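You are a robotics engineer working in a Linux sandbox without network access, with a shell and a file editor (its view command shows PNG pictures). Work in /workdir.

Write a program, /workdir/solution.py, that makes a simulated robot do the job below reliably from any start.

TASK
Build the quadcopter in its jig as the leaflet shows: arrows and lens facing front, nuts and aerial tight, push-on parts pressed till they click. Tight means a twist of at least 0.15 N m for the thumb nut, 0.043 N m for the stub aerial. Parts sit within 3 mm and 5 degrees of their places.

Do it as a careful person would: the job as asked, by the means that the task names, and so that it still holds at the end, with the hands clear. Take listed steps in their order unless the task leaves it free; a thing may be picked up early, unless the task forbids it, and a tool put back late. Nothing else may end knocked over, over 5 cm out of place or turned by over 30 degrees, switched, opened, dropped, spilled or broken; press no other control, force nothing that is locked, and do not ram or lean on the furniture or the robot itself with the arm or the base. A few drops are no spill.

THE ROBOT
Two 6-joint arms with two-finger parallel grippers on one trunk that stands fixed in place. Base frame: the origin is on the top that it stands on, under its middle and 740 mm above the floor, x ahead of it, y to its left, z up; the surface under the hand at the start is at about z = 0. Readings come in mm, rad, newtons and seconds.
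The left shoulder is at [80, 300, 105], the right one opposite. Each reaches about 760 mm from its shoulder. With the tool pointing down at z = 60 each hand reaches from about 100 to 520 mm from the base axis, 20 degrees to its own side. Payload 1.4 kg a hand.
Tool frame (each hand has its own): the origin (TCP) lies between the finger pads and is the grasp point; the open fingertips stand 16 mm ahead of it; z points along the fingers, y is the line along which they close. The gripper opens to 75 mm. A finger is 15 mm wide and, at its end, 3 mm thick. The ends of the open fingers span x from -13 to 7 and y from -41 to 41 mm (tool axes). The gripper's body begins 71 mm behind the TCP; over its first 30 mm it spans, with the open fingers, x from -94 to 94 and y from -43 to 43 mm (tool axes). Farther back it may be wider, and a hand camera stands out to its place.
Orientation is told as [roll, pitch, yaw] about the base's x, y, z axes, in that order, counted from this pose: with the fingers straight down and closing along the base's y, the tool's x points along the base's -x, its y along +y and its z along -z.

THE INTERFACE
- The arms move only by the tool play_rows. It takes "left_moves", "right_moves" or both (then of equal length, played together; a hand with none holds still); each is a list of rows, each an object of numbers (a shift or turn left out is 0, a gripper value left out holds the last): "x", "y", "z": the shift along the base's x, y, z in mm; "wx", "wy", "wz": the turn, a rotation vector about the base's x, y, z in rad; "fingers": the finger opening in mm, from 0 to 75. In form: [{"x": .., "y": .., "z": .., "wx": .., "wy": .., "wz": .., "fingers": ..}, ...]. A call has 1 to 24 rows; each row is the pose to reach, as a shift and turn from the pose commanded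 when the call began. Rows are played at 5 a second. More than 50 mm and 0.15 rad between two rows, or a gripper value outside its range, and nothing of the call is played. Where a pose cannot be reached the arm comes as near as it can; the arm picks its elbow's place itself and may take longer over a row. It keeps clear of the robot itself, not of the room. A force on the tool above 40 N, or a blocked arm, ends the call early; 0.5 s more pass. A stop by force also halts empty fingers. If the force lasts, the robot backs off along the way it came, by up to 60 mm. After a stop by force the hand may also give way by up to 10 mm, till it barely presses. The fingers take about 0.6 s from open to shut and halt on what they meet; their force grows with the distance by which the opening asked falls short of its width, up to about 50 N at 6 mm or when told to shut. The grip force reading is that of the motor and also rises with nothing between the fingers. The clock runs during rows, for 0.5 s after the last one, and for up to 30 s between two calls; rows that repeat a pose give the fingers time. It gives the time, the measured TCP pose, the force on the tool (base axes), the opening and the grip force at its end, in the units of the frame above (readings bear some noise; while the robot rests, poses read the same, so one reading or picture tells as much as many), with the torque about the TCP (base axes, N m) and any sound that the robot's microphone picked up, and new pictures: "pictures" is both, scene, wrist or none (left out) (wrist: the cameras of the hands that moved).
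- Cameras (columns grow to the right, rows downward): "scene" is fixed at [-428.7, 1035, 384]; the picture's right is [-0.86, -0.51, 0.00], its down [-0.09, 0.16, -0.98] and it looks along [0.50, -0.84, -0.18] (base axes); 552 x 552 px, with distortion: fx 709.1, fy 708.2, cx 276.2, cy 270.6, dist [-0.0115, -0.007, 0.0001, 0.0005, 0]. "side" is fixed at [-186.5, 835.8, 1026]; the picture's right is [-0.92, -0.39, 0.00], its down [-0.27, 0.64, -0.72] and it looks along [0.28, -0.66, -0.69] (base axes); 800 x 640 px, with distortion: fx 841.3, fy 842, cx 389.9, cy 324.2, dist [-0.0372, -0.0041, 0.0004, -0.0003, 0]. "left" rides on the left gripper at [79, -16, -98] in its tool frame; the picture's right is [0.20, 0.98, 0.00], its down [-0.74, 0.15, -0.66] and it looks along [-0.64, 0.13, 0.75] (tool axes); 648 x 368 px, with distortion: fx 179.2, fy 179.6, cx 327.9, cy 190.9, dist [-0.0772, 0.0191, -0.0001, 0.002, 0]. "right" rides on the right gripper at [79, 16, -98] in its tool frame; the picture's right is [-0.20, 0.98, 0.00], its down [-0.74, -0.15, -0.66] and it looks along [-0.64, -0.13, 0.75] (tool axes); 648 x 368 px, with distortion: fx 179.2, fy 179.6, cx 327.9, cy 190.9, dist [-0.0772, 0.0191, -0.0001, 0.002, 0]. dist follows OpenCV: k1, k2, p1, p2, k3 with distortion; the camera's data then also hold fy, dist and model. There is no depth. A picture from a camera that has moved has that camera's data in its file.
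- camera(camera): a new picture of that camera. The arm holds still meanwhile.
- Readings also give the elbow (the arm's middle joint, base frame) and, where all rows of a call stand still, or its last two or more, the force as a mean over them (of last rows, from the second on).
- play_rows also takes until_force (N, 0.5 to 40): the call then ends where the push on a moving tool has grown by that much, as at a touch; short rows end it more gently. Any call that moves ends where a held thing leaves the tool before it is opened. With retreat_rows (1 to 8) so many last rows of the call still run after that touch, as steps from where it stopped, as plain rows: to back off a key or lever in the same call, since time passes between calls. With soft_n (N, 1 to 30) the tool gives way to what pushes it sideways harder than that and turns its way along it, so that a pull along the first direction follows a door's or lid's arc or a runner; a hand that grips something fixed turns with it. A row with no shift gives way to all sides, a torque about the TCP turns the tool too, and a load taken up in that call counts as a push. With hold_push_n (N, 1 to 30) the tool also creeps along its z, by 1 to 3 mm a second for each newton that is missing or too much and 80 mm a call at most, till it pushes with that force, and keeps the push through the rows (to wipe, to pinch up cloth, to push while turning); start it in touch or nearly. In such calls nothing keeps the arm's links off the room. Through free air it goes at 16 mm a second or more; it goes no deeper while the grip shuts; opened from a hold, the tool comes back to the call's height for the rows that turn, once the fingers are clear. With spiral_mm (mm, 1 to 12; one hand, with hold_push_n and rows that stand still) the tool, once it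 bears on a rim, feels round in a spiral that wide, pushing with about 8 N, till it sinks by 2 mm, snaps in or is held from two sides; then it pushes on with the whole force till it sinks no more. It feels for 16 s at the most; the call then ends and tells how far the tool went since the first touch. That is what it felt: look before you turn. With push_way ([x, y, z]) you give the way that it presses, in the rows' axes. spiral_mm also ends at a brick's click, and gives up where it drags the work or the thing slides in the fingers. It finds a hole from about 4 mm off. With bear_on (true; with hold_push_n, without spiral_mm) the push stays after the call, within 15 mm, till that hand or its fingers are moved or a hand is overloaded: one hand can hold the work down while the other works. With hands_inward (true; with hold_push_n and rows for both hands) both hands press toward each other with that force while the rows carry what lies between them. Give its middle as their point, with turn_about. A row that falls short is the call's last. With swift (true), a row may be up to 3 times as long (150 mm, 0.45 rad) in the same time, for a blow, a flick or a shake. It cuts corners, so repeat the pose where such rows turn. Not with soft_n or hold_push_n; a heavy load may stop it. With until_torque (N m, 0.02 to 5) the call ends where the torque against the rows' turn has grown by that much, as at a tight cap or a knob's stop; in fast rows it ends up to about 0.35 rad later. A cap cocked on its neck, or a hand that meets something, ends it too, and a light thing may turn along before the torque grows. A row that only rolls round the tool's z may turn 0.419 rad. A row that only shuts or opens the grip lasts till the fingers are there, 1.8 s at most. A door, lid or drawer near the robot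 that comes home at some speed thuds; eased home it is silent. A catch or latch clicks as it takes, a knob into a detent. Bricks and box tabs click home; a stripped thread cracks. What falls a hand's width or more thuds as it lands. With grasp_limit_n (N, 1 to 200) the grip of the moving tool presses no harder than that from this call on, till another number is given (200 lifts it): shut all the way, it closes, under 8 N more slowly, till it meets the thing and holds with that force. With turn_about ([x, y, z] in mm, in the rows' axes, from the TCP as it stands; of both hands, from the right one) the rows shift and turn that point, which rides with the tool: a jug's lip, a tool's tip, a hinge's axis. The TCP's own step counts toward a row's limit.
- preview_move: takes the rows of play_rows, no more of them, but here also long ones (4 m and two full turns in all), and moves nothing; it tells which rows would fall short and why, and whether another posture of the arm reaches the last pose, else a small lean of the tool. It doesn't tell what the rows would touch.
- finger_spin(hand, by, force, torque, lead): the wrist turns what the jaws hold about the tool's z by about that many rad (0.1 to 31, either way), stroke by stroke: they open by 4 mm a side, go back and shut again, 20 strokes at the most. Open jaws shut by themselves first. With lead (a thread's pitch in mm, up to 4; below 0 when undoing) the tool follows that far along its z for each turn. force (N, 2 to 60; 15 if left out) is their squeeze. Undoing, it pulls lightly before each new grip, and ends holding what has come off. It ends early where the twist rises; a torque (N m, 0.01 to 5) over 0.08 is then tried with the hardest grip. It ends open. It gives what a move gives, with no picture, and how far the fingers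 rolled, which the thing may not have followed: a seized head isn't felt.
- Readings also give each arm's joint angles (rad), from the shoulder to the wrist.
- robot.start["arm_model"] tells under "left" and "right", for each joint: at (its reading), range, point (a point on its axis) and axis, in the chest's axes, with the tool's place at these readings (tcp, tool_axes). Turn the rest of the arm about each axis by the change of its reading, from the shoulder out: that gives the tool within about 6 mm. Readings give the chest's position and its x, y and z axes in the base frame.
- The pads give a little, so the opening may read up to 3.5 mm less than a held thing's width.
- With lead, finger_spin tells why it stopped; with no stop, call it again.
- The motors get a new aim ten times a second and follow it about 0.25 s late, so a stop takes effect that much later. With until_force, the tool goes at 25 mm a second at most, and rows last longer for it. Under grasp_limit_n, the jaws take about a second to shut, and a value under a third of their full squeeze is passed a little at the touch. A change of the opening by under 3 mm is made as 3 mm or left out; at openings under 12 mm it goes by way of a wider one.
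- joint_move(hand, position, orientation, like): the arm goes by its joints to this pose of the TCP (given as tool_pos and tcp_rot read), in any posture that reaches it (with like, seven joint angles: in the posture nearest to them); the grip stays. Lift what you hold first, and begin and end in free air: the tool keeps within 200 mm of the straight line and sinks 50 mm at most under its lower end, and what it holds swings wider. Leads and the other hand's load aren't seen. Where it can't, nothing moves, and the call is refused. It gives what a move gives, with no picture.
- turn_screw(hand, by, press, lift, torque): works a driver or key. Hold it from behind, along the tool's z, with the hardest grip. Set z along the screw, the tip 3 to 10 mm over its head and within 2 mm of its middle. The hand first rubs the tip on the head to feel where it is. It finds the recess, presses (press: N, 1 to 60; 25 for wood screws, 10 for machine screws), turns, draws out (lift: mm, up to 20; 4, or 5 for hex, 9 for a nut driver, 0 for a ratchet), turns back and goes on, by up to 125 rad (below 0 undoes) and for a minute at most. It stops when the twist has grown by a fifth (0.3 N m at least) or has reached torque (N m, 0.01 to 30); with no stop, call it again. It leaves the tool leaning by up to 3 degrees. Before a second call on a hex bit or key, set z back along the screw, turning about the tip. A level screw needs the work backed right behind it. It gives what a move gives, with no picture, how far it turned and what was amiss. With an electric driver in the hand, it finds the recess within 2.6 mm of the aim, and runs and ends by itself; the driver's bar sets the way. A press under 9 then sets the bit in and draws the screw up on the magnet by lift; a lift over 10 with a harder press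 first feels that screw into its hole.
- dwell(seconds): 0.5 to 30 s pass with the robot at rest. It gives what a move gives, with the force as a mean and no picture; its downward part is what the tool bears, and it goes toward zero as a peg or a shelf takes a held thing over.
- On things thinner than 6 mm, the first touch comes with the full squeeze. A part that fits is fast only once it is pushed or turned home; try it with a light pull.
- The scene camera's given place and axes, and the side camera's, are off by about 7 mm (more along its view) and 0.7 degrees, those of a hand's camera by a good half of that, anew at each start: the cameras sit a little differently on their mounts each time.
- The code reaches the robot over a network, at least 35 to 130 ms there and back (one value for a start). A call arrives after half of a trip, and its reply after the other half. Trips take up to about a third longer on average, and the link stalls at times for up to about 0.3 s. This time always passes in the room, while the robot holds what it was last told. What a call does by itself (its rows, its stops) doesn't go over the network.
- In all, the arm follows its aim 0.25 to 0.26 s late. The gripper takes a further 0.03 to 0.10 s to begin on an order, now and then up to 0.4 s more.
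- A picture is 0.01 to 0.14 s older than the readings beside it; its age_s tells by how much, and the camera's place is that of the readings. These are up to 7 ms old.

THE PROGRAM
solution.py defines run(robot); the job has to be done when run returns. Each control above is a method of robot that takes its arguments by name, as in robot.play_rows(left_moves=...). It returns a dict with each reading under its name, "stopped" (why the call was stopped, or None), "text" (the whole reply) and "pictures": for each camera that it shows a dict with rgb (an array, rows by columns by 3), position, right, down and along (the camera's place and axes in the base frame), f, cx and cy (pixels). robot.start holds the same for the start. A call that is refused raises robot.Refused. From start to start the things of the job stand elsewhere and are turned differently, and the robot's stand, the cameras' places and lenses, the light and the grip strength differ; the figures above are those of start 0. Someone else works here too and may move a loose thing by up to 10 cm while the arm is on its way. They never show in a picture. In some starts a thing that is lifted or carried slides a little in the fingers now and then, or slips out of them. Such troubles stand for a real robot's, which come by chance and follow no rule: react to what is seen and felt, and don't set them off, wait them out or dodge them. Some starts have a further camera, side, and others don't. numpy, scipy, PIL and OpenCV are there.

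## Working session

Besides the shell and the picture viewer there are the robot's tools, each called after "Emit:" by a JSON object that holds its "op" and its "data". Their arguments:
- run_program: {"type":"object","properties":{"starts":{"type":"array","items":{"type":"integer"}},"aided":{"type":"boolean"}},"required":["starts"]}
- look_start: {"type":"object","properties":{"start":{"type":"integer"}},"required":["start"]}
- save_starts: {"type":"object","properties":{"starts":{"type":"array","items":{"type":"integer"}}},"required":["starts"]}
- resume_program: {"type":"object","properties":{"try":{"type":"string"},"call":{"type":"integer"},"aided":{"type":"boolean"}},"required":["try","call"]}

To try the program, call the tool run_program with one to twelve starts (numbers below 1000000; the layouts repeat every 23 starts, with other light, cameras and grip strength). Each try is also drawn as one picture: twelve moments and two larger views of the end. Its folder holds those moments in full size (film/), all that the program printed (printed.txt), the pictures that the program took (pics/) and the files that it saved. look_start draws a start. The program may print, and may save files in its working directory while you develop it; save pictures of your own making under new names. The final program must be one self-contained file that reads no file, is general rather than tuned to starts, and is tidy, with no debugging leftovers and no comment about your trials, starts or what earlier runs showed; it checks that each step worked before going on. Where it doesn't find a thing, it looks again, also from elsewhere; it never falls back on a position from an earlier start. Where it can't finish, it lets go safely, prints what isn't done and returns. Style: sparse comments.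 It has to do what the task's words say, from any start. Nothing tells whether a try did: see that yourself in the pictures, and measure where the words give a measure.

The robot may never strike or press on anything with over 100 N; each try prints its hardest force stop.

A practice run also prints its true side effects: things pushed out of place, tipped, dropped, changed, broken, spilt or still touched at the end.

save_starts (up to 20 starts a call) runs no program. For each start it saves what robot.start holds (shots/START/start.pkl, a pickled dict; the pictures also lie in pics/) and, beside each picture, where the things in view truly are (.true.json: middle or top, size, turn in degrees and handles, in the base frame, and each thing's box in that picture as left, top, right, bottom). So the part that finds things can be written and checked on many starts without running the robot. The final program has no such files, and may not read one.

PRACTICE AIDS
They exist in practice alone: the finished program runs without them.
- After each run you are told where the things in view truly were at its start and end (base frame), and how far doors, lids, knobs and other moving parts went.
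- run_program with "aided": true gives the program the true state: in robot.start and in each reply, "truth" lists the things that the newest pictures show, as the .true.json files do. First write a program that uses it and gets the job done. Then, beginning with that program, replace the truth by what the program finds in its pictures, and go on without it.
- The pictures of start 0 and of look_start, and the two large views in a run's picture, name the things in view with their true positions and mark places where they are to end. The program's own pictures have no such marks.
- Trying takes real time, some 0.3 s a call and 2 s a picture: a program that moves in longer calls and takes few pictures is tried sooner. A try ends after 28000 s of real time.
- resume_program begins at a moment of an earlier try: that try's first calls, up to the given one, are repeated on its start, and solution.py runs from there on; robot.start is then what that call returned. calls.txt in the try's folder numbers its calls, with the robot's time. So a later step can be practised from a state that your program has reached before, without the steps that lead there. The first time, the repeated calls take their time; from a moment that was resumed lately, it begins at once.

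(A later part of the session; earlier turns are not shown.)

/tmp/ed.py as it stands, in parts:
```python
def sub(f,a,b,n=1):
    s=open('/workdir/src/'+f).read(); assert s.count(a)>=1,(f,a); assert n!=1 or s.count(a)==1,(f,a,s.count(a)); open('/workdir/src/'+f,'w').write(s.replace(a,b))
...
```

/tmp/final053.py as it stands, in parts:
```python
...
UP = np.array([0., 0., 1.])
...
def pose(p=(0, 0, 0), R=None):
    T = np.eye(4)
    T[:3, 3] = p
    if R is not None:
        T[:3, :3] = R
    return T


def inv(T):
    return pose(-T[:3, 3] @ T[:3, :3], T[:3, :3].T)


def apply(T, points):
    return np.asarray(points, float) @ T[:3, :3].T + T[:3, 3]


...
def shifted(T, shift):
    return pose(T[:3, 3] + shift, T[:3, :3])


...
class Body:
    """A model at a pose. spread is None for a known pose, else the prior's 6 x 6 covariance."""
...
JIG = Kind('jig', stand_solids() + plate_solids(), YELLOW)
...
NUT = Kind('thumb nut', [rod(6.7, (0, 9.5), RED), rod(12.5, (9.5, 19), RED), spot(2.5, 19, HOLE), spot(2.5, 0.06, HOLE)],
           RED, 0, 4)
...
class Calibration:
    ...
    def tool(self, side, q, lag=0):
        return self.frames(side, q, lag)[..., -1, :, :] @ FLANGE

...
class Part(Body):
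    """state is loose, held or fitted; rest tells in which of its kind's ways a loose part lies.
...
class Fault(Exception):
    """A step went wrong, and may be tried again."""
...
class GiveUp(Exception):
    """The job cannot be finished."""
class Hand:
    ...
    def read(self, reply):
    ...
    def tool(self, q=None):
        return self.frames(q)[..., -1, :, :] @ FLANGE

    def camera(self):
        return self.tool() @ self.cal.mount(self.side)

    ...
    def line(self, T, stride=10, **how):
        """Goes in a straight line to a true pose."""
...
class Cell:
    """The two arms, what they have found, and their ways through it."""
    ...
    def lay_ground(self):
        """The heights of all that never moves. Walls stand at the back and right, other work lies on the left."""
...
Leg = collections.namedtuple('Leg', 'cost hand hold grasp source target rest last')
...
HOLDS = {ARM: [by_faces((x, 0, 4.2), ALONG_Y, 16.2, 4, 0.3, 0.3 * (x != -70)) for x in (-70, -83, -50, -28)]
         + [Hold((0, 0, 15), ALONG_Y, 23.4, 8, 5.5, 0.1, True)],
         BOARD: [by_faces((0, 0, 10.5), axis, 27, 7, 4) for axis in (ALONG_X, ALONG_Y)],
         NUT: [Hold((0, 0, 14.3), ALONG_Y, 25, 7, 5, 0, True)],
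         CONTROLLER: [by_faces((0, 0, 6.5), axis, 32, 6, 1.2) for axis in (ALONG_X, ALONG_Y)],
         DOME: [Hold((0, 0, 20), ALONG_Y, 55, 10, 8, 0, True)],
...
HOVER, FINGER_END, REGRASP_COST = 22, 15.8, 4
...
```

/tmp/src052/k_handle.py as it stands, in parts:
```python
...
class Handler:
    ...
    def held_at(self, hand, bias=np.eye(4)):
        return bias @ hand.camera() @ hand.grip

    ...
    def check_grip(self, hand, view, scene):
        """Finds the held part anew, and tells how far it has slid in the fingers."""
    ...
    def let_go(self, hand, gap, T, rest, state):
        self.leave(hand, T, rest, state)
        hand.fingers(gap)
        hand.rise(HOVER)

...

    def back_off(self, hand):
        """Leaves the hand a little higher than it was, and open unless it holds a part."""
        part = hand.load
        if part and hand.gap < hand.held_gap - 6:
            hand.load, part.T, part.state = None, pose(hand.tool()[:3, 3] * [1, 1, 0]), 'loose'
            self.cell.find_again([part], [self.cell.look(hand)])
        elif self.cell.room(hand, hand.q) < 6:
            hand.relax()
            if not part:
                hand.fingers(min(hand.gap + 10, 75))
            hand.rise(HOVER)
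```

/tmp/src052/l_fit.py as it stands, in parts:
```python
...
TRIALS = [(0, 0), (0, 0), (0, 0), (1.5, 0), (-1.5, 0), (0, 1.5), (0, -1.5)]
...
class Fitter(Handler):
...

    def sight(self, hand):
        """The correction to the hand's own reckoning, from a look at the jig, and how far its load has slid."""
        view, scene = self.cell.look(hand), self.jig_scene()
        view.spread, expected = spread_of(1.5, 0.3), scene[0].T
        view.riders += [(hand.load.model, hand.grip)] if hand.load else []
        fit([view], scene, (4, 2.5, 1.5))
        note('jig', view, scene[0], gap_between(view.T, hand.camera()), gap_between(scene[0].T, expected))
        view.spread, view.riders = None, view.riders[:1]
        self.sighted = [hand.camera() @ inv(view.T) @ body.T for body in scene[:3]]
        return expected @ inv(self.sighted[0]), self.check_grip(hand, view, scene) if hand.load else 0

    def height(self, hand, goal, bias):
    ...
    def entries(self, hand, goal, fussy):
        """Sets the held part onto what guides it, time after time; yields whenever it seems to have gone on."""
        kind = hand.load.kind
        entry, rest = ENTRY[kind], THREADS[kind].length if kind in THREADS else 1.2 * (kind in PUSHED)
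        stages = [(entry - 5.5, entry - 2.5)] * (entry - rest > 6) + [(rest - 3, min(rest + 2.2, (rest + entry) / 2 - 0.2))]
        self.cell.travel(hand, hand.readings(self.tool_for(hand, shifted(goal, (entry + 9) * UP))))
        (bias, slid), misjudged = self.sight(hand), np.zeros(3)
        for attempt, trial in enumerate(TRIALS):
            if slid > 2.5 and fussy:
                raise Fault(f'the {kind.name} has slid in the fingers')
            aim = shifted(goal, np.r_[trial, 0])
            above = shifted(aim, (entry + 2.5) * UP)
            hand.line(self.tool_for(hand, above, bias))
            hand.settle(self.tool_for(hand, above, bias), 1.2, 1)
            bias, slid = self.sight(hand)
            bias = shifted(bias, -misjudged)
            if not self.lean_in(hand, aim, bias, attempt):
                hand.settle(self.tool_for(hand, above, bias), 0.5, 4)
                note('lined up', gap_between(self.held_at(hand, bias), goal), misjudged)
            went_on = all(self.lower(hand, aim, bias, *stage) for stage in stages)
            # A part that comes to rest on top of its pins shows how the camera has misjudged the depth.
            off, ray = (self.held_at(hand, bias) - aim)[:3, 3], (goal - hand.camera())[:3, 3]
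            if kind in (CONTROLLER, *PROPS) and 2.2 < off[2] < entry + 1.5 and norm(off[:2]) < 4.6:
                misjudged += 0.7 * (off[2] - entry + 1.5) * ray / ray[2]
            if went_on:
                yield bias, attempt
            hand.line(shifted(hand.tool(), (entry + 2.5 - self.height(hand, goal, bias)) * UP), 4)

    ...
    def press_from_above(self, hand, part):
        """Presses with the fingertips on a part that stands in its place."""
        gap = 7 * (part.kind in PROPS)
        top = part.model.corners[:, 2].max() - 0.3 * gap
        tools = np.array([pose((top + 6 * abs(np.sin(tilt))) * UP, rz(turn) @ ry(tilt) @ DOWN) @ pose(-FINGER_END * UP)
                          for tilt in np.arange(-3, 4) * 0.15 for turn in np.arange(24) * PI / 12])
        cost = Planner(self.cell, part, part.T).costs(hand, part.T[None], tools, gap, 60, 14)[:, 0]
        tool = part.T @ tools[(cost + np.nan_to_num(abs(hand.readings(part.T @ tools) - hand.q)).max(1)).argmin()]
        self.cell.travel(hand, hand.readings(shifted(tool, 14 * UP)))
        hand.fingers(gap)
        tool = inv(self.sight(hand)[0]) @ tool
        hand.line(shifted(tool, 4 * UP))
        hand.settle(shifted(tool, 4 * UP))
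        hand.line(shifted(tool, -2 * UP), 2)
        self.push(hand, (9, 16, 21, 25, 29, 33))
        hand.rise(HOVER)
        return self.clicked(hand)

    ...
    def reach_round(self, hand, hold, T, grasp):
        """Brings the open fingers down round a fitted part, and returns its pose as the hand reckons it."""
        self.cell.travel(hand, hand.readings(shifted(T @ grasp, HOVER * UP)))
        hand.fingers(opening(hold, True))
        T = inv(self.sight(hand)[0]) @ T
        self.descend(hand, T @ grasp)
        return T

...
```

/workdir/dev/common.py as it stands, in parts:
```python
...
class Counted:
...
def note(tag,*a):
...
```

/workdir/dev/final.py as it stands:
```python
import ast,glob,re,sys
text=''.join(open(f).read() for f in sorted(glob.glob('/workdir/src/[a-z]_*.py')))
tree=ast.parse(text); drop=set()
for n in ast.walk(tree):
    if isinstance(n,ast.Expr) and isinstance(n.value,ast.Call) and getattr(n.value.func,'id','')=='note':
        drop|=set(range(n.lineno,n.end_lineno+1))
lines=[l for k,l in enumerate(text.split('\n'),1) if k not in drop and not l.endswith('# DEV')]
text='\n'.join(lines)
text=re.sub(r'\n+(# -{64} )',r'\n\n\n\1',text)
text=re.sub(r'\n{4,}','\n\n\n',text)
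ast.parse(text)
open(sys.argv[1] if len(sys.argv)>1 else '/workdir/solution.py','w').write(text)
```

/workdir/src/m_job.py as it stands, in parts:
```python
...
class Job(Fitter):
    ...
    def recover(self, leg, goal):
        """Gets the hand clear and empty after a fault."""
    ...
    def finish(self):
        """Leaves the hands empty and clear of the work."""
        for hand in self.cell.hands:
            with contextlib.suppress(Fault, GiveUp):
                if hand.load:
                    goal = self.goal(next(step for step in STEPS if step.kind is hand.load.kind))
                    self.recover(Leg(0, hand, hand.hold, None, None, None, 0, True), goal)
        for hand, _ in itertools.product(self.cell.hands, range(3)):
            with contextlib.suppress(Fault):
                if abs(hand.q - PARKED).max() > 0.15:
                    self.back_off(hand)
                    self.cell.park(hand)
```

```bash
cd /workdir && cp -r src /tmp/src053 && cat > /tmp/p.py <<'E'
exec(open('/tmp/ed.py').read())
sub('l_fit.py','''    def sight(self, hand):
        """The correction to the hand's own reckoning, from a look at the jig, and how far its load has slid."""
''','''    def sight(self, hand, fussy=False):
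        """The correction to the hand's own reckoning, from a look at the jig that also checks its load."""
''')
sub('l_fit.py','''        return expected @ inv(self.sighted[0]), self.check_grip(hand, view, scene) if hand.load else 0
''','''        if hand.load and self.check_grip(hand, view, scene) > 2.5 and fussy:
            raise Fault(f'the {hand.load.kind.name} seems to have slid in the fingers')
        return expected @ inv(self.sighted[0])
''')
sub('l_fit.py','''        (bias, slid), misjudged = self.sight(hand), np.zeros(3)
        for attempt, trial in enumerate(TRIALS):
            if slid > 2.5 and fussy:
                raise Fault(f'the {kind.name} has slid in the fingers')
''','''        bias, misjudged = self.sight(hand, fussy), np.zeros(3)
        for attempt, trial in enumerate(TRIALS):
''')
sub('l_fit.py','''            bias, slid = self.sight(hand)
            bias = shifted(bias, -misjudged)
''','''            bias = shifted(self.sight(hand, fussy), -misjudged)
''')
sub('l_fit.py','tool = inv(self.sight(hand)[0]) @ tool','tool = inv(self.sight(hand)) @ tool')
sub('l_fit.py','T = inv(self.sight(hand)[0]) @ T','T = inv(self.sight(hand)) @ T')
sub('k_handle.py','''    def back_off(self, hand):''','''    def set_down_here(self, hand):
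        """Lowers a load that can be brought nowhere till it rests on something, and lets go."""
        part = hand.load
        for _ in range(100):
            if hand.force[2] > 5 or apply(self.held_at(hand), part.model.corners)[:, 2].min() < 0:
                break
            hand.line(shifted(hand.tool(), -4 * UP), 2)
            note('setting down', hand.tool()[:3, 3].round(), hand)
        self.let_go(hand, min(hand.gap + 10, 75), self.held_at(hand), 0, 'loose')

    def back_off(self, hand):''')
sub('m_job.py','''                    self.recover(Leg(0, hand, hand.hold, None, None, None, 0, True), goal)
''','''                    self.recover(Leg(0, hand, hand.hold, None, None, None, 0, True), goal)
            with contextlib.suppress(Fault):
                if hand.load:
                    self.set_down_here(hand)
''')
E
python /tmp/p.py && grep -n "sight(" src/*.py && cat > dev/e24.py <<'E'
def run(robot):
    robot=Counted(robot,272); c=Cell(robot); job=Job(c); h=c.hands[0]
    c.jig=Body(JIG.model,pose((385,-80,0))); c.surveyed=True
    part=Part(NUT,pose((0,0,0))); part.state='held'; c.parts=[part]; c.lay_ground()
    h.load,h.hold,h.held_gap=part,HOLDS[NUT][0],h.gap
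    h.grip=inv(h.camera())@pose(apply(h.tool(),np.array([0,0,FINGER_END-7.]))-14.3*UP)
    print('begin',h.tool()[:3,3].round(),h.gap,h.force)
    def fail(*a): raise GiveUp('stuck')
    job.recover=fail
    job.finish()
    print('end',h.tool()[:3,3].round(),h.gap,h.force,h.load,h.sounds)
E
cat dev/mock.py | tail -15; (MOCK=1 python dev/mock.py 13 1 0.08 > /tmp/mock.out 2>&1 &) ; sleep 20; dev/mk.sh dev/e24.py
```

```text
src/l_fit.py:47:    def sight(self, hand, fussy=False):
src/l_fit.py:107:        bias, misjudged = self.sight(hand, fussy), np.zeros(3)
src/l_fit.py:113:            bias = shifted(self.sight(hand, fussy), -misjudged)
src/l_fit.py:150:        tool = inv(self.sight(hand)) @ tool
src/l_fit.py:207:        T = inv(self.sight(hand)) @ T
                            p.T=shifted(p.T,-tool[:3,1]*(L[:,1].min()+L[:,1].max())/2); g=np.ptp(L[:,1])-1.2; s.held[h]=p,inv(tool)@p.T; break
                    if g>9 and not s.held[h] and s.rng.random()<s.p:
                        p=min((p for p in s.parts if s.seat_of(p) is None),key=lambda p:norm(p.middle()-tool[:3,3]))
                        p.T=shifted(p.T,np.r_[s.free_spot(p.middle(),80)-p.middle()[:2],0]); print('MOCK moved',p.kind.name)
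                if not s.held[h] or g>0: s.gap[h]=g
            if stopped: s.cmd[h]=s.T[h]; break
        s.t+=0.6
        return s.reply(stopped,heard,[h]*(pictures=='wrist'))
_init=Exception.__init__
def _fi(self,*a): _init(self,*a); print('   FAULT',a,' < '.join('%s:%d'%(f.name,f.lineno) for f in traceback.extract_stack()[-2:-7:-1]))
Fault.__init__=_fi
if __name__=='__main__':
    m=Mock(int(sys.argv[1]),int(sys.argv[2]),float(sys.argv[3])); os.makedirs('/tmp/mock',exist_ok=True); os.chdir('/tmp/mock'); print('rss',rss())
    finish_run(Job(Cell(Counted(m))))
    print('unseated',[p.kind.name for p in m.parts if m.seat_of(p) is None],'unclicked',[p.kind.name for p in m.parts if p.kind in PUSHED and not p.clicked])
```

Emit:
{"op": "resume_program", "data": {"try": "054_start161", "call": 272}}

```text
start 161: the program ran to its end; ended at 578 s after 36 calls; force stops 0; side effects: quad frame was pushed out of place; picture: runs/055_start161/film.png
truly, at the start (base frame, mm): motor arm middle [304.0, 113.0, 14.0], turned -177.0 degrees; motor arm middle [166.0, 13.0, 14.0], turned -161.0 degrees; motor arm middle [453.0, 48.0, 14.0], turned 169.0 degrees; motor arm middle [396.0, 188.0, 14.0], turned 98.0 degrees; power board middle [108.0, -134.0, 10.0], turned -150.0 degrees; small battery middle [489.0, 198.0, 13.0], turned 88.0 degrees; thumb nut middle [342.0, 157.0, 10.0], turned -91.0 degrees; thumb nut middle [250.0, 210.0, 10.0], turned -90.0 degrees; thumb nut middle [295.0, 269.0, 10.0], turned -129.0 degrees; thumb nut middle [238.0, 267.0, 10.0], turned -121.0 degrees; flight controller middle [548.0, -389.0, 5.0], turned 136.0 degrees; dome cover middle [246.0, -215.0, 20.0], turned -71.0 degrees; nose camera middle [160.0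, 114.0, 12.0], turned 71.0 degrees; stub aerial middle [364.0, 319.0, 7.0], turned -75.0 degrees; positioning puck middle [421.0, -238.0, 12.0], turned -117.0 degrees; teal propeller middle [472.0, -350.0, 9.0], turned -137.0 degrees
truly, at the end (base frame, mm): motor arm middle [232.0, 182.0, 38.0], turned -45.0 degrees; motor arm middle [300.0, 238.0, 39.0], turned 6.0 degrees; motor arm middle [227.0, 321.0, 30.0], turned 112.0 degrees; motor arm middle [152.0, 270.0, 32.0], turned 164.0 degrees; power board middle [225.0, 250.0, 48.0], turned -60.0 degrees; small battery middle [489.0, 198.0, 13.0], turned 88.0 degrees; thumb nut middle [248.0, 317.0, 12.0], turned 108.0 degrees; thumb nut middle [239.0, 206.0, 12.0], turned -68.0 degrees; thumb nut middle [295.0, 269.0, 10.0], turned -129.0 degrees; flight controller middle [548.0, -389.0, 5.0], turned 136.0 degrees; dome cover middle [245.0, -216.0, 20.0], turned -73.0 degrees; nose camera middle [174.0, 136.0, 11.0], turned -172.0 degrees; stub aerial middle [364.0, 319.0, 7.0], turned -75.0 degrees; positioning puck middle [421.0, -238.0, 12.0], turned -117.0 degrees; teal propeller middle [472.0, -350.0, 9.0], turned -137.0 degrees; orange propeller middle [223.0, -412.0, 9.0], turned 155.0 degrees
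begin [248. 301. 165.] 22.1 [ 0.5 -0.2 -1.8]
setting down [248. 302. 161.] gap 22.1 F [ 0.5 -0.4 -2. ]
setting down [249. 302. 157.] gap 22.1 F [ 0.1  1.3 -1.9]
setting down [248. 302. 154.] gap 22.1 F [ 0.3  0.2 -2.7]
setting down [248. 302. 149.] gap 22.1 F [ 1.3 -0.3 -2. ]
setting down [248. 302. 146.] gap 22.1 F [ 1.   0.4 -2.8]
setting down [248. 302. 142.] gap 22.1 F [ 0.  -0.3 -2. ]
setting down [248. 302. 138.] gap 22.1 F [ 1.1  1.  -1. ]
setting down [248. 302. 134.] gap 22.1 F [ 1.5  0.3 -1.7]
setting down [247. 302. 130.] gap 22.1 F [ 0.4 -0.9 -2.2]
setting down [247. 302. 126.] gap 22.1 F [-0.3  0.2 -1.5]
setting down [247. 302. 122.] gap 22.1 F [ 0.4 -0.1 -1.6]
setting down [248. 302. 118.] gap 22.1 F [-0.6  0.8 -2.6]
setting down [246. 302. 113.] gap 22.1 F [ 1.  -0.3 -2.4]
setting down [246. 302. 110.] gap 22.1 F [ 0.5  0.4 -2.3]
setting down [247. 302. 106.] gap 22.1 F [-0.8 -0.9 -2.3]
setting down [246. 303. 102.] gap 22.1 F [ 0.2 -0.3 -2.3]
setting down [246. 302.  98.] gap 22.1 F [-0.2 -0.4 -2.4]
setting down [246. 302.  95.] gap 22.1 F [-0.6  0.2 -2.8]
setting down [246. 302.  90.] gap 22.1 F [-0.3 -0.1 -2.7]
setting down [245. 302.  86.] gap 22.1 F [ 0.5 -0.5 -2.6]
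setting down [246. 302.  82.] gap 22.1 F [ 0.6  0.1 -1.2]
setting down [244. 301.  79.] gap 22.1 F [ 0.2 -0.7 -1.1]
setting down [246. 300.  76.] gap 22.1 F [-0.1  0.2  0.2]
setting down [246. 300.  73.] gap 22.1 F [-1.9  1.1  0. ]
setting down [246. 300.  69.] gap 22.1 F [-0.9 -0.4  0.3]
setting down [246. 300.  65.] gap 22.1 F [-0.5  0.4  0.8]
setting down [247. 299.  63.] gap 22.1 F [-0.2  0.7  2. ]
setting down [247. 299.  62.] gap 22.1 F [-0.3  0.8  5. ]
setting down [248. 299.  62.] gap 22.1 F [-0.2 -1.   6.3]
end [271. 299. 180.] 42.1 [-0.1  0.1 -0.3] None []
```

```bash
cd /workdir && python dev/final.py && python /tmp/unused.py solution.py; awk 'length>124' solution.py | head; grep -n "note(\|DEV\|pickle" solution.py; cp solution.py /tmp/final056.py; diff /tmp/final053.py solution.py; for i in $(seq 40); do pgrep -f dev/mock.py >/dev/null || break; sleep 5; done; grep -c . /tmp/mock.out; grep "Trying\|DONE\|END\|unseated\|Traceback\|Error" /tmp/mock.out | cut -c1-160
```

```text
unused: [('run', 2714)]
2207a2208,2216
>     def set_down_here(self, hand):
>         """Lowers a load that can be brought nowhere till it rests on something, and lets go."""
>         part = hand.load
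>         for _ in range(100):
>             if hand.force[2] > 5 or apply(self.held_at(hand), part.model.corners)[:, 2].min() < 0:
>                 break
>             hand.line(shifted(hand.tool(), -4 * UP), 2)
>         self.let_go(hand, min(hand.gap + 10, 75), self.held_at(hand), 0, 'loose')
> 
2265,2266c2274,2275
<     def sight(self, hand):
<         """The correction to the hand's own reckoning, from a look at the jig, and how far its load has slid."""
---
>     def sight(self, hand, fussy=False):
>         """The correction to the hand's own reckoning, from a look at the jig that also checks its load."""
2273c2282,2284
<         return expected @ inv(self.sighted[0]), self.check_grip(hand, view, scene) if hand.load else 0
---
>         if hand.load and self.check_grip(hand, view, scene) > 2.5 and fussy:
>             raise Fault(f'the {hand.load.kind.name} seems to have slid in the fingers')
>         return expected @ inv(self.sighted[0])
2319c2330
<         (bias, slid), misjudged = self.sight(hand), np.zeros(3)
---
>         bias, misjudged = self.sight(hand, fussy), np.zeros(3)
2321,2322d2331
<             if slid > 2.5 and fussy:
<                 raise Fault(f'the {kind.name} has slid in the fingers')
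2327,2328c2336
<             bias, slid = self.sight(hand)
<             bias = shifted(bias, -misjudged)
---
>             bias = shifted(self.sight(hand, fussy), -misjudged)
2363c2371
<         tool = inv(self.sight(hand)[0]) @ tool
---
>         tool = inv(self.sight(hand)) @ tool
2418c2426
<         T = inv(self.sight(hand)[0]) @ T
---
>         T = inv(self.sight(hand)) @ T
2695a2704,2706
>             with contextlib.suppress(Fault):
>                 if hand.load:
>                     self.set_down_here(hand)
441
Trying again: the motor arm is not where it was.
Trying again: the left hand has met something.
Trying again: the power board has slipped out.
ALL DONE []
END t 2032 cpu 228 rss 291
unseated [] unclicked []
```

Emit:
{"op": "run_program", "data": {"starts": [173,175,177,179,181,183,184,186,187,189,192,195]}}

```text
start 173: the program ran to its end; ended at 2347 s after 1181 calls; force stops 0; side effects: none; picture: runs/056_start173/film.png
truly, at the start (base frame, mm): motor arm middle [223.0, 209.0, 14.0], turned -90.0 degrees; motor arm middle [325.0, 213.0, 14.0], turned 153.0 degrees; motor arm middle [183.0, 367.0, 14.0], turned 58.0 degrees; motor arm middle [471.0, 177.0, 14.0], turned 99.0 degrees; power board middle [193.0, 14.0, 10.0], turned -93.0 degrees; small battery middle [480.0, 300.0, 13.0], turned 66.0 degrees; thumb nut middle [163.0, 248.0, 10.0], turned -80.0 degrees; thumb nut middle [411.0, 358.0, 10.0], turned 66.0 degrees; thumb nut middle [265.0, 374.0, 10.0], turned -68.0 degrees; thumb nut middle [347.0, 454.0, 10.0], turned -154.0 degrees; flight controller middle [496.0, -300.0, 5.0], turned -95.0 degrees; dome cover middle [176.0, -325.0, 20.0], turned 74.0 degrees; nose camera middle [631.0, 300.0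, 12.0], turned -26.0 degrees; stub aerial middle [485.0, 454.0, 21.0], turned -102.0 degrees; positioning puck middle [299.0, -185.0, 12.0], turned -102.0 degrees; teal propeller middle [246.0, -125.0, 9.0], turned 19.0 degrees
truly, at the end (base frame, mm): motor arm middle [437.0, -33.0, 44.0], turned -45.0 degrees; motor arm middle [437.0, 74.0, 44.0], turned 47.0 degrees; motor arm middle [332.0, 73.0, 44.0], turned 135.0 degrees; motor arm middle [332.0, -34.0, 44.0], turned -134.0 degrees; power board middle [385.0, 21.0, 44.0], turned -90.0 degrees; small battery middle [453.0, 20.0, 43.0], turned 90.0 degrees; thumb nut middle [351.0, 54.0, 47.0], turned -134.0 degrees; thumb nut middle [419.0, -14.0, 47.0], turned -35.0 degrees; thumb nut middle [419.0, 54.0, 47.0], turned -149.0 degrees; thumb nut middle [351.0, -14.0, 47.0], turned 38.0 degrees; flight controller middle [385.0, 21.0, 54.0], turned -91.0 degrees; dome cover middle [385.0, 21.0, 58.0], turned 17.0 degrees; nose camera middle [318.0, 20.0, 42.0], turned -90.0 degrees; stub aerial middle [384.0, -40.0, 57.0], turned -162.0 degrees; positioning puck middle [385.0, 80.0, 47.0], turned 79.0 degrees; teal propeller middle [305.0, 100.0, 60.0], turned 136.0 degrees
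The quadcopter is built.

start 175: the program ran to its end; ended at 2261 s after 1085 calls; force stops 0; side effects: none; picture: runs/056_start175/film.png
truly, at the start (base frame, mm): motor arm middle [266.0, 214.0, 14.0], turned -142.0 degrees; motor arm middle [365.0, 202.0, 14.0], turned 78.0 degrees; motor arm middle [117.0, 163.0, 14.0], turned -76.0 degrees; motor arm middle [617.0, 355.0, 14.0], turned -131.0 degrees; power board middle [567.0, -397.0, 10.0], turned -36.0 degrees; small battery middle [395.0, 351.0, 13.0], turned 36.0 degrees; thumb nut middle [311.0, 308.0, 10.0], turned -113.0 degrees; thumb nut middle [274.0, 447.0, 10.0], turned -84.0 degrees; thumb nut middle [253.0, 386.0, 10.0], turned -92.0 degrees; thumb nut middle [208.0, 383.0, 10.0], turned -72.0 degrees; flight controller middle [314.0, -267.0, 5.0], turned 147.0 degrees; dome cover middle [244.0, -400.0, 20.0], turned -29.0 degrees; nose camera middle [416.0, 157.0, 12.0], turned -8.0 degrees; stub aerial middle [518.0, 362.0, 21.0], turned -69.0 degrees; positioning puck middle [328.0, -173.0, 12.0], turned -174.0 degrees; teal propeller middle [411.0, -244.0, 9.0], turned 164.0 degrees
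truly, at the end (base frame, mm): motor arm middle [437.0, 73.0, 44.0], turned 46.0 degrees; motor arm middle [437.0, -33.0, 44.0], turned -46.0 degrees; motor arm middle [333.0, 73.0, 44.0], turned 135.0 degrees; motor arm middle [332.0, -33.0, 44.0], turned -134.0 degrees; power board middle [384.0, 20.0, 44.0], turned -91.0 degrees; small battery middle [453.0, 18.0, 43.0], turned 89.0 degrees; thumb nut middle [419.0, 54.0, 47.0], turned 178.0 degrees; thumb nut middle [419.0, -14.0, 47.0], turned 88.0 degrees; thumb nut middle [351.0, -14.0, 47.0], turned 118.0 degrees; thumb nut middle [351.0, 54.0, 47.0], turned 130.0 degrees; dome cover middle [384.0, 20.0, 58.0], turned -16.0 degrees; nose camera middle [319.0, 21.0, 42.0], turned -90.0 degrees; stub aerial middle [384.0, -40.0, 57.0], turned -128.0 degrees; positioning puck middle [386.0, 80.0, 47.0], turned 97.0 degrees; teal propeller middle [305.0, 100.0, 60.0], turned 136.0 degrees; orange propeller middle [464.0, 101.0, 60.0], turned 46.0 degrees
Trying again: the motor arm has slipped out.
Trying again: the orange propeller has slipped out.
The quadcopter is built.

start 177: the program ran to its end; ended at 1977 s after 976 calls; force stops 0; side effects: none; picture: runs/056_start177/film.png
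truly, at the start (base frame, mm): motor arm middle [184.0, 88.0, 14.0], turned 151.0 degrees; motor arm middle [380.0, 316.0, 14.0], turned -174.0 degrees; motor arm middle [212.0, 322.0, 14.0], turned 110.0 degrees; motor arm middle [445.0, 236.0, 14.0], turned 128.0 degrees; power board middle [215.0, -20.0, 10.0], turned 72.0 degrees; small battery middle [454.0, 486.0, 13.0], turned -174.0 degrees; thumb nut middle [271.0, 321.0, 10.0], turned -101.0 degrees; thumb nut middle [180.0, 427.0, 10.0], turned -90.0 degrees; thumb nut middle [385.0, 411.0, 10.0], turned -84.0 degrees; thumb nut middle [284.0, 511.0, 10.0], turned -83.0 degrees; flight controller middle [472.0, -248.0, 5.0], turned -124.0 degrees; dome cover middle [224.0, -339.0, 20.0], turned -81.0 degrees; nose camera middle [177.0, 478.0, 12.0], turned -139.0 degrees; stub aerial middle [493.0, 390.0, 7.0], turned 157.0 degrees; positioning puck middle [345.0, -222.0, 12.0], turned 100.0 degrees; teal propeller middle [472.0, -389.0, 9.0], turned -27.0 degrees
truly, at the end (base frame, mm): motor arm middle [438.0, 123.0, 44.0], turned 45.0 degrees; motor arm middle [332.0, 17.0, 44.0], turned -134.0 degrees; motor arm middle [437.0, 17.0, 44.0], turned -46.0 degrees; motor arm middle [333.0, 123.0, 44.0], turned 134.0 degrees; power board middle [384.0, 70.0, 44.0], turned -91.0 degrees; small battery middle [453.0, 69.0, 43.0], turned -91.0 degrees; thumb nut middle [419.0, 104.0, 47.0], turned -90.0 degrees; thumb nut middle [351.0, 36.0, 47.0], turned -150.0 degrees; thumb nut middle [419.0, 36.0, 47.0], turned 177.0 degrees; thumb nut middle [351.0, 104.0, 47.0], turned 178.0 degrees; flight controller middle [384.0, 70.0, 54.0], turned -91.0 degrees; dome cover middle [384.0, 70.0, 58.0],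 turned 82.0 degrees; nose camera middle [319.0, 71.0, 42.0], turned -90.0 degrees; stub aerial middle [384.0, 10.0, 57.0], turned 67.0 degrees; positioning puck middle [386.0, 130.0, 47.0], turned -17.0 degrees; teal propeller middle [306.0, 151.0, 60.0], turned -45.0 degrees
The quadcopter is built.

start 179: the program ran to its end; ended at 2492 s after 1296 calls; force stops 0; side effects: none; picture: runs/056_start179/film.png
truly, at the start (base frame, mm): motor arm middle [416.0, 99.0, 14.0], turned -90.0 degrees; motor arm middle [193.0, 158.0, 14.0], turned -149.0 degrees; motor arm middle [185.0, -60.0, 14.0], turned 125.0 degrees; motor arm middle [354.0, 166.0, 14.0], turned 87.0 degrees; power board middle [652.0, -407.0, 10.0], turned -121.0 degrees; small battery middle [436.0, 230.0, 13.0], turned 121.0 degrees; thumb nut middle [279.0, 164.0, 10.0], turned -126.0 degrees; thumb nut middle [214.0, 227.0, 10.0], turned -62.0 degrees; thumb nut middle [441.0, 305.0, 10.0], turned -109.0 degrees; thumb nut middle [292.0, 308.0, 10.0], turned -113.0 degrees; flight controller middle [283.0, -425.0, 5.0], turned 176.0 degrees; dome cover middle [155.0, -398.0, 20.0], turned 43.0 degrees; nose camera middle [527.0, 324.0, 12.0], turned 79.0 degrees; stub aerial middle [297.0, 253.0, 7.0], turned -30.0 degrees; positioning puck middle [367.0, -201.0, 11.0], turned -64.0 degrees; teal propeller middle [364.0, -461.0, 9.0], turned 75.0 degrees
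truly, at the end (base frame, mm): motor arm middle [333.0, -27.0, 44.0], turned 134.0 degrees; motor arm middle [332.0, -133.0, 44.0], turned -134.0 degrees; motor arm middle [437.0, -27.0, 44.0], turned 46.0 degrees; motor arm middle [437.0, -133.0, 44.0], turned -45.0 degrees; power board middle [384.0, -80.0, 44.0], turned -90.0 degrees; small battery middle [454.0, -80.0, 43.0], turned 90.0 degrees; thumb nut middle [419.0, -46.0, 47.0], turned -123.0 degrees; thumb nut middle [351.0, -46.0, 47.0], turned -169.0 degrees; thumb nut middle [419.0, -114.0, 47.0], turned -121.0 degrees; thumb nut middle [351.0, -114.0, 47.0], turned 51.0 degrees; flight controller middle [384.0, -80.0, 54.0], turned -91.0 degrees; dome cover middle [384.0, -80.0, 58.0], turned -149.0 degrees; nose camera middle [318.0, -80.0, 42.0], turned -91.0 degrees; stub aerial middle [384.0, -140.0, 57.0], turned 41.0 degrees; positioning puck middle [385.0, -20.0, 47.0], turned -105.0 degrees; teal propeller middle [464.0, -161.0, 60.0], turned -44.0 degrees
Trying again: the positioning puck has slipped out.
The quadcopter is built.

start 181: the program ran to its end; ended at 2379 s after 1173 calls; force stops 0; side effects: none; picture: runs/056_start181/film.png
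truly, at the start (base frame, mm): motor arm middle [236.0, -70.0, 14.0], turned -79.0 degrees; motor arm middle [471.0, 178.0, 14.0], turned 4.0 degrees; motor arm middle [141.0, 218.0, 14.0], turned -111.0 degrees; motor arm middle [356.0, 86.0, 14.0], turned 170.0 degrees; power board middle [100.0, -61.0, 10.0], turned -90.0 degrees; small battery middle [638.0, 203.0, 13.0], turned 12.0 degrees; thumb nut middle [321.0, 162.0, 10.0], turned -82.0 degrees; thumb nut middle [278.0, 311.0, 10.0], turned -3.0 degrees; thumb nut middle [250.0, 144.0, 10.0], turned -76.0 degrees; thumb nut middle [316.0, 238.0, 10.0], turned 149.0 degrees; flight controller middle [313.0, -216.0, 5.0], turned -74.0 degrees; dome cover middle [245.0, -461.0, 20.0], turned -68.0 degrees; nose camera middle [253.0, 95.0, 12.0], turned -154.0 degrees; stub aerial middle [377.0, 302.0, 21.0], turned -60.0 degrees; positioning puck middle [393.0, -456.0, 12.0], turned -105.0 degrees; teal propeller middle [398.0, -258.0, 9.0], turned 93.0 degrees
truly, at the end (base frame, mm): motor arm middle [437.0, -133.0, 44.0], turned -46.0 degrees; motor arm middle [333.0, -27.0, 44.0], turned 135.0 degrees; motor arm middle [438.0, -27.0, 44.0], turned 45.0 degrees; motor arm middle [332.0, -133.0, 44.0], turned -135.0 degrees; power board middle [384.0, -79.0, 44.0], turned -91.0 degrees; small battery middle [454.0, -81.0, 43.0], turned -90.0 degrees; thumb nut middle [419.0, -46.0, 47.0], turned -132.0 degrees; thumb nut middle [351.0, -46.0, 47.0], turned -107.0 degrees; thumb nut middle [419.0, -114.0, 47.0], turned -141.0 degrees; thumb nut middle [351.0, -114.0, 47.0], turned -2.0 degrees; flight controller middle [384.0, -79.0, 54.0], turned -91.0 degrees; dome cover middle [384.0, -79.0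, 58.0], turned -24.0 degrees; nose camera middle [318.0, -79.0, 42.0], turned -90.0 degrees; stub aerial middle [384.0, -140.0, 57.0], turned 14.0 degrees; positioning puck middle [386.0, -20.0, 47.0], turned 7.0 degrees; teal propeller middle [305.0, 0.0, 60.0], turned 136.0 degrees
Trying again: the motor arm seems to have slid in the fingers.
Trying again: the positioning puck is not where it was.
The quadcopter is built.

start 183: the program ran to its end; ended at 2242 s after 1127 calls; force stops 0; side effects: none; picture: runs/056_start183/film.png
truly, at the start (base frame, mm): motor arm middle [270.0, 77.0, 14.0], turned 69.0 degrees; motor arm middle [491.0, 218.0, 14.0], turned 139.0 degrees; motor arm middle [95.0, 59.0, 14.0], turned -2.0 degrees; motor arm middle [190.0, 205.0, 14.0], turned 75.0 degrees; power board middle [148.0, -60.0, 10.0], turned -48.0 degrees; small battery middle [371.0, 140.0, 13.0], turned 7.0 degrees; thumb nut middle [260.0, 269.0, 10.0], turned -72.0 degrees; thumb nut middle [285.0, 349.0, 10.0], turned -8.0 degrees; thumb nut middle [284.0, 201.0, 10.0], turned -83.0 degrees; thumb nut middle [337.0, 242.0, 10.0], turned -128.0 degrees; flight controller middle [170.0, -431.0, 5.0], turned -90.0 degrees; dome cover middle [268.0, -278.0, 20.0], turned -97.0 degrees; nose camera middle [430.0, 336.0, 12.0], turned -172.0 degrees; stub aerial middle [408.0, 235.0, 21.0], turned -106.0 degrees; positioning puck middle [399.0, -251.0, 12.0], turned 126.0 degrees; teal propeller middle [130.0, -474.0, 9.0], turned 7.0 degrees
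truly, at the end (base frame, mm): motor arm middle [438.0, -28.0, 44.0], turned 44.0 degrees; motor arm middle [332.0, -27.0, 44.0], turned 134.0 degrees; motor arm middle [332.0, -133.0, 44.0], turned -135.0 degrees; motor arm middle [437.0, -133.0, 44.0], turned -44.0 degrees; power board middle [384.0, -81.0, 44.0], turned -90.0 degrees; small battery middle [453.0, -81.0, 43.0], turned -90.0 degrees; thumb nut middle [351.0, -114.0, 47.0], turned -154.0 degrees; thumb nut middle [351.0, -46.0, 47.0], turned 156.0 degrees; thumb nut middle [419.0, -114.0, 47.0], turned -46.0 degrees; thumb nut middle [419.0, -46.0, 47.0], turned 103.0 degrees; flight controller middle [384.0, -81.0, 54.0], turned -90.0 degrees; dome cover middle [384.0, -81.0, 58.0], turned -10.0 degrees; nose camera middle [318.0, -80.0, 42.0], turned -90.0 degrees; stub aerial middle [385.0, -140.0, 57.0], turned 149.0 degrees; positioning puck middle [385.0, -20.0, 47.0], turned -170.0 degrees; teal propeller middle [305.0, 1.0, 60.0], turned -45.0 degrees
Trying again: the thumb nut is not where it was.
Trying again: the positioning puck is not where it was.
Trying again: the positioning puck is not where it was.
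The quadcopter is built.

start 184: the program ran to its end; ended at 2779 s after 1516 calls; force stops 0; side effects: none; picture: runs/056_start184/film.png
truly, at the start (base frame, mm): motor arm middle [304.0, 113.0, 14.0], turned -177.0 degrees; motor arm middle [166.0, 13.0, 14.0], turned -161.0 degrees; motor arm middle [453.0, 48.0, 14.0], turned 169.0 degrees; motor arm middle [396.0, 188.0, 14.0], turned 98.0 degrees; power board middle [108.0, -134.0, 10.0], turned -150.0 degrees; small battery middle [489.0, 198.0, 13.0], turned 88.0 degrees; thumb nut middle [342.0, 157.0, 10.0], turned -91.0 degrees; thumb nut middle [250.0, 210.0, 10.0], turned -90.0 degrees; thumb nut middle [295.0, 269.0, 10.0], turned -129.0 degrees; thumb nut middle [238.0, 267.0, 10.0], turned -121.0 degrees; flight controller middle [548.0, -389.0, 5.0], turned 136.0 degrees; dome cover middle [246.0, -215.0, 20.0], turned -71.0 degrees; nose camera middle [160.0, 114.0, 12.0], turned 71.0 degrees; stub aerial middle [364.0, 319.0, 7.0], turned -75.0 degrees; positioning puck middle [421.0, -238.0, 12.0], turned -117.0 degrees; teal propeller middle [472.0, -350.0, 9.0], turned -137.0 degrees
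truly, at the end (base frame, mm): motor arm middle [437.0, -133.0, 44.0], turned -45.0 degrees; motor arm middle [438.0, -29.0, 44.0], turned 44.0 degrees; motor arm middle [333.0, -26.0, 44.0], turned 134.0 degrees; motor arm middle [332.0, -133.0, 44.0], turned -135.0 degrees; power board middle [385.0, -80.0, 44.0], turned -90.0 degrees; small battery middle [453.0, -80.0, 43.0], turned -91.0 degrees; thumb nut middle [419.0, -46.0, 47.0], turned 124.0 degrees; thumb nut middle [351.0, -114.0, 47.0], turned 140.0 degrees; thumb nut middle [419.0, -114.0, 47.0], turned 118.0 degrees; thumb nut middle [351.0, -46.0, 47.0], turned 120.0 degrees; flight controller middle [385.0, -80.0, 54.0], turned -90.0 degrees; dome cover middle [385.0, -80.0, 58.0], turned -9.0 degrees; nose camera middle [318.0, -79.0, 42.0], turned -92.0 degrees; stub aerial middle [384.0, -140.0, 57.0], turned -103.0 degrees; positioning puck middle [386.0, -20.0, 47.0], turned 72.0 degrees; teal propeller middle [464.0, -160.0, 60.0], turned 135.0 degrees
Trying again: the motor arm has slipped out.
Trying again: something has been moved.
Trying again: the motor arm has slipped out.
Trying again: the thumb nut seems to have slid in the fingers.
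Trying again: the positioning puck has slipped out.
The quadcopter is built.

start 186: the program ran to its end; ended at 2080 s after 1031 calls; force stops 0; side effects: none; picture: runs/056_start186/film.png
truly, at the start (base frame, mm): motor arm middle [234.0, 320.0, 14.0], turned 80.0 degrees; motor arm middle [386.0, 210.0, 14.0], turned -167.0 degrees; motor arm middle [460.0, 300.0, 14.0], turned -62.0 degrees; motor arm middle [340.0, 332.0, 14.0], turned -82.0 degrees; power board middle [226.0, -120.0, 10.0], turned 44.0 degrees; small battery middle [166.0, 398.0, 13.0], turned 51.0 degrees; thumb nut middle [257.0, 421.0, 10.0], turned -65.0 degrees; thumb nut middle [262.0, 485.0, 10.0], turned -63.0 degrees; thumb nut middle [388.0, 401.0, 10.0], turned -86.0 degrees; thumb nut middle [335.0, 497.0, 10.0], turned -96.0 degrees; flight controller middle [201.0, 18.0, 5.0], turned 48.0 degrees; dome cover middle [280.0, -362.0, 20.0], turned -136.0 degrees; nose camera middle [479.0, 400.0, 12.0], turned 145.0 degrees; stub aerial middle [433.0, 460.0, 21.0], turned -92.0 degrees; positioning puck middle [343.0, -112.0, 12.0], turned -175.0 degrees; teal propeller middle [210.0, 108.0, 9.0], turned 105.0 degrees
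truly, at the end (base frame, mm): motor arm middle [332.0, 17.0, 44.0], turned -134.0 degrees; motor arm middle [332.0, 123.0, 44.0], turned 136.0 degrees; motor arm middle [436.0, 16.0, 44.0], turned -47.0 degrees; motor arm middle [438.0, 123.0, 44.0], turned 45.0 degrees; power board middle [384.0, 70.0, 44.0], turned -91.0 degrees; small battery middle [454.0, 69.0, 43.0], turned 90.0 degrees; thumb nut middle [419.0, 104.0, 47.0], turned -23.0 degrees; thumb nut middle [351.0, 36.0, 47.0], turned -12.0 degrees; thumb nut middle [419.0, 36.0, 47.0], turned 174.0 degrees; thumb nut middle [351.0, 104.0, 47.0], turned -170.0 degrees; flight controller middle [384.0, 70.0, 54.0], turned -90.0 degrees; dome cover middle [384.0, 70.0, 58.0], turned -78.0 degrees; nose camera middle [319.0, 71.0, 42.0], turned -90.0 degrees; stub aerial middle [384.0, 10.0, 57.0], turned -165.0 degrees; positioning puck middle [386.0, 130.0, 47.0], turned 79.0 degrees; teal propeller middle [463.0, -11.0, 60.0], turned 134.0 degrees
The quadcopter is built.

start 187: the program ran to its end; ended at 2232 s after 1180 calls; force stops 0; side effects: none; picture: runs/056_start187/film.png
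truly, at the start (base frame, mm): motor arm middle [87.0, 46.0, 14.0], turned -100.0 degrees; motor arm middle [162.0, 415.0, 14.0], turned -92.0 degrees; motor arm middle [171.0, 277.0, 14.0], turned -91.0 degrees; motor arm middle [396.0, 164.0, 14.0], turned -27.0 degrees; power board middle [262.0, -173.0, 10.0], turned -26.0 degrees; small battery middle [294.0, 238.0, 13.0], turned -128.0 degrees; thumb nut middle [226.0, 240.0, 10.0], turned -116.0 degrees; thumb nut middle [328.0, 377.0, 10.0], turned 3.0 degrees; thumb nut middle [268.0, 357.0, 10.0], turned -88.0 degrees; thumb nut middle [250.0, 446.0, 10.0], turned -92.0 degrees; flight controller middle [154.0, -351.0, 5.0], turned -179.0 degrees; dome cover middle [283.0, -336.0, 20.0], turned -26.0 degrees; nose camera middle [412.0, 307.0, 12.0], turned 110.0 degrees; stub aerial middle [392.0, 464.0, 7.0], turned 119.0 degrees; positioning puck middle [127.0, -40.0, 12.0], turned 92.0 degrees; teal propeller middle [57.0, -137.0, 9.0], turned -94.0 degrees
truly, at the end (base frame, mm): motor arm middle [282.0, 73.0, 44.0], turned 135.0 degrees; motor arm middle [281.0, -33.0, 44.0], turned -135.0 degrees; motor arm middle [387.0, -33.0, 44.0], turned -45.0 degrees; motor arm middle [388.0, 73.0, 44.0], turned 46.0 degrees; power board middle [334.0, 20.0, 44.0], turned -91.0 degrees; small battery middle [404.0, 19.0, 43.0], turned -90.0 degrees; thumb nut middle [301.0, 54.0, 47.0], turned -133.0 degrees; thumb nut middle [369.0, -14.0, 47.0], turned -111.0 degrees; thumb nut middle [369.0, 54.0, 47.0], turned -100.0 degrees; thumb nut middle [301.0, -14.0, 47.0], turned -51.0 degrees; flight controller middle [334.0, 20.0, 54.0], turned -91.0 degrees; dome cover middle [334.0, 20.0, 58.0], turned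 76.0 degrees; nose camera middle [268.0, 21.0, 42.0], turned -91.0 degrees; stub aerial middle [334.0, -40.0, 57.0], turned 139.0 degrees; positioning puck middle [336.0, 80.0, 47.0], turned -23.0 degrees; teal propeller middle [255.0, 101.0, 60.0], turned -45.0 degrees
The quadcopter is built.

start 189: the program ran to its end; ended at 2515 s after 1254 calls; force stops 0; side effects: none; picture: runs/056_start189/film.png
truly, at the start (base frame, mm): motor arm middle [231.0, 53.0, 14.0], turned -35.0 degrees; motor arm middle [533.0, 328.0, 14.0], turned -121.0 degrees; motor arm middle [313.0, 150.0, 14.0], turned 165.0 degrees; motor arm middle [402.0, 65.0, 14.0], turned -30.0 degrees; power board middle [399.0, -321.0, 10.0], turned -19.0 degrees; small battery middle [143.0, 178.0, 13.0], turned 141.0 degrees; thumb nut middle [343.0, 218.0, 10.0], turned -112.0 degrees; thumb nut middle [239.0, 353.0, 10.0], turned -123.0 degrees; thumb nut middle [425.0, 209.0, 10.0], turned -90.0 degrees; thumb nut middle [350.0, 312.0, 10.0], turned -64.0 degrees; flight controller middle [161.0, -412.0, 5.0], turned -38.0 degrees; dome cover middle [271.0, -496.0, 20.0], turned -155.0 degrees; nose camera middle [485.0, 66.0, 12.0], turned -22.0 degrees; stub aerial middle [278.0, 220.0, 7.0], turned -52.0 degrees; positioning puck middle [185.0, -84.0, 12.0], turned 173.0 degrees; teal propeller middle [423.0, -448.0, 9.0], turned -177.0 degrees
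truly, at the end (base frame, mm): motor arm middle [437.0, -27.0, 44.0], turned 45.0 degrees; motor arm middle [332.0, -133.0, 44.0], turned -135.0 degrees; motor arm middle [332.0, -27.0, 44.0], turned 135.0 degrees; motor arm middle [437.0, -133.0, 44.0], turned -45.0 degrees; power board middle [384.0, -79.0, 44.0], turned -90.0 degrees; small battery middle [453.0, -81.0, 43.0], turned 90.0 degrees; thumb nut middle [419.0, -46.0, 47.0], turned 122.0 degrees; thumb nut middle [351.0, -46.0, 47.0], turned 160.0 degrees; thumb nut middle [419.0, -114.0, 47.0], turned -86.0 degrees; thumb nut middle [351.0, -114.0, 47.0], turned 153.0 degrees; flight controller middle [384.0, -79.0, 54.0], turned -91.0 degrees; dome cover middle [384.0, -79.0, 58.0], turned -111.0 degrees; nose camera middle [318.0, -80.0, 42.0], turned -91.0 degrees; stub aerial middle [384.0, -140.0, 57.0], turned 64.0 degrees; positioning puck middle [385.0, -20.0, 47.0], turned -143.0 degrees; teal propeller middle [464.0, -160.0, 60.0], turned -44.0 degrees
Trying again: the thumb nut seems to have slid in the fingers.
The quadcopter is built.

start 192: the program ran to its end; ended at 2098 s after 1070 calls; force stops 0; side effects: none; picture: runs/056_start192/film.png
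truly, at the start (base frame, mm): motor arm middle [439.0, 394.0, 14.0], turned 90.0 degrees; motor arm middle [173.0, -28.0, 14.0], turned 145.0 degrees; motor arm middle [445.0, 101.0, 14.0], turned -7.0 degrees; motor arm middle [440.0, 214.0, 14.0], turned 133.0 degrees; power board middle [304.0, -212.0, 10.0], turned 91.0 degrees; small battery middle [277.0, 229.0, 13.0], turned -70.0 degrees; thumb nut middle [173.0, 230.0, 10.0], turned -92.0 degrees; thumb nut middle [220.0, 374.0, 10.0], turned -105.0 degrees; thumb nut middle [354.0, 290.0, 10.0], turned -74.0 degrees; thumb nut middle [216.0, 280.0, 10.0], turned -128.0 degrees; flight controller middle [380.0, -400.0, 5.0], turned -175.0 degrees; dome cover middle [580.0, -340.0, 20.0], turned -159.0 degrees; nose camera middle [589.0, 274.0, 12.0], turned -107.0 degrees; stub aerial middle [529.0, 341.0, 7.0], turned -138.0 degrees; positioning puck middle [438.0, -174.0, 12.0], turned -19.0 degrees; teal propeller middle [349.0, -305.0, 9.0], turned -29.0 degrees
truly, at the end (base frame, mm): motor arm middle [438.0, 23.0, 44.0], turned 45.0 degrees; motor arm middle [437.0, -83.0, 44.0], turned -45.0 degrees; motor arm middle [331.0, -83.0, 44.0], turned -135.0 degrees; motor arm middle [332.0, 24.0, 44.0], turned 135.0 degrees; power board middle [385.0, -30.0, 44.0], turned -91.0 degrees; small battery middle [453.0, -30.0, 43.0], turned -91.0 degrees; thumb nut middle [351.0, 4.0, 47.0], turned 81.0 degrees; thumb nut middle [419.0, -64.0, 47.0], turned 168.0 degrees; thumb nut middle [419.0, 4.0, 47.0], turned -136.0 degrees; thumb nut middle [351.0, -64.0, 47.0], turned 105.0 degrees; flight controller middle [385.0, -30.0, 54.0], turned -91.0 degrees; dome cover middle [385.0, -30.0, 58.0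], turned -161.0 degrees; nose camera middle [319.0, -29.0, 42.0], turned -90.0 degrees; stub aerial middle [384.0, -90.0, 57.0], turned -12.0 degrees; positioning puck middle [386.0, 30.0, 47.0], turned -159.0 degrees; teal propeller middle [464.0, -110.0, 60.0], turned 136.0 degrees
The quadcopter is built.

start 195: the program ran to its end; ended at 2367 s after 1212 calls; force stops 0; side effects: none; picture: runs/056_start195/film.png
truly, at the start (base frame, mm): motor arm middle [210.0, 119.0, 14.0], turned 168.0 degrees; motor arm middle [141.0, 250.0, 14.0], turned 100.0 degrees; motor arm middle [354.0, 135.0, 14.0], turned 87.0 degrees; motor arm middle [524.0, 270.0, 14.0], turned 145.0 degrees; power board middle [339.0, -258.0, 10.0], turned -108.0 degrees; small battery middle [419.0, 269.0, 13.0], turned -164.0 degrees; thumb nut middle [257.0, 221.0, 10.0], turned 19.0 degrees; thumb nut middle [244.0, 349.0, 10.0], turned 38.0 degrees; thumb nut middle [351.0, 243.0, 10.0], turned -82.0 degrees; thumb nut middle [306.0, 290.0, 10.0], turned -85.0 degrees; flight controller middle [649.0, -477.0, 5.0], turned -141.0 degrees; dome cover middle [352.0, -386.0, 20.0], turned 3.0 degrees; nose camera middle [352.0, 355.0, 12.0], turned 19.0 degrees; stub aerial middle [425.0, 360.0, 7.0], turned 154.0 degrees; positioning puck middle [463.0, -371.0, 12.0], turned 140.0 degrees; teal propeller middle [159.0, -64.0, 9.0], turned 57.0 degrees
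truly, at the end (base frame, mm): motor arm middle [438.0, -28.0, 44.0], turned 44.0 degrees; motor arm middle [331.0, -132.0, 44.0], turned -135.0 degrees; motor arm middle [437.0, -134.0, 44.0], turned -46.0 degrees; motor arm middle [333.0, -26.0, 44.0], turned 134.0 degrees; power board middle [384.0, -80.0, 44.0], turned -90.0 degrees; small battery middle [455.0, -80.0, 43.0], turned -91.0 degrees; thumb nut middle [351.0, -46.0, 47.0], turned 118.0 degrees; thumb nut middle [351.0, -114.0, 47.0], turned 173.0 degrees; thumb nut middle [419.0, -46.0, 47.0], turned -128.0 degrees; thumb nut middle [419.0, -114.0, 47.0], turned 91.0 degrees; flight controller middle [384.0, -80.0, 54.0], turned -90.0 degrees; dome cover middle [384.0, -80.0, 58.0], turned 17.0 degrees; nose camera middle [319.0, -79.0, 42.0], turned -90.0 degrees; stub aerial middle [384.0, -140.0, 57.0], turned -122.0 degrees; positioning puck middle [386.0, -20.0, 47.0], turned -134.0 degrees; teal propeller middle [464.0, -162.0, 60.0], turned 134.0 degrees
Trying again: the thumb nut has slipped out.
Trying again: the thumb nut lies in another way than it seemed.
Trying again: the battery is not where it was.
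The quadcopter is built.
```

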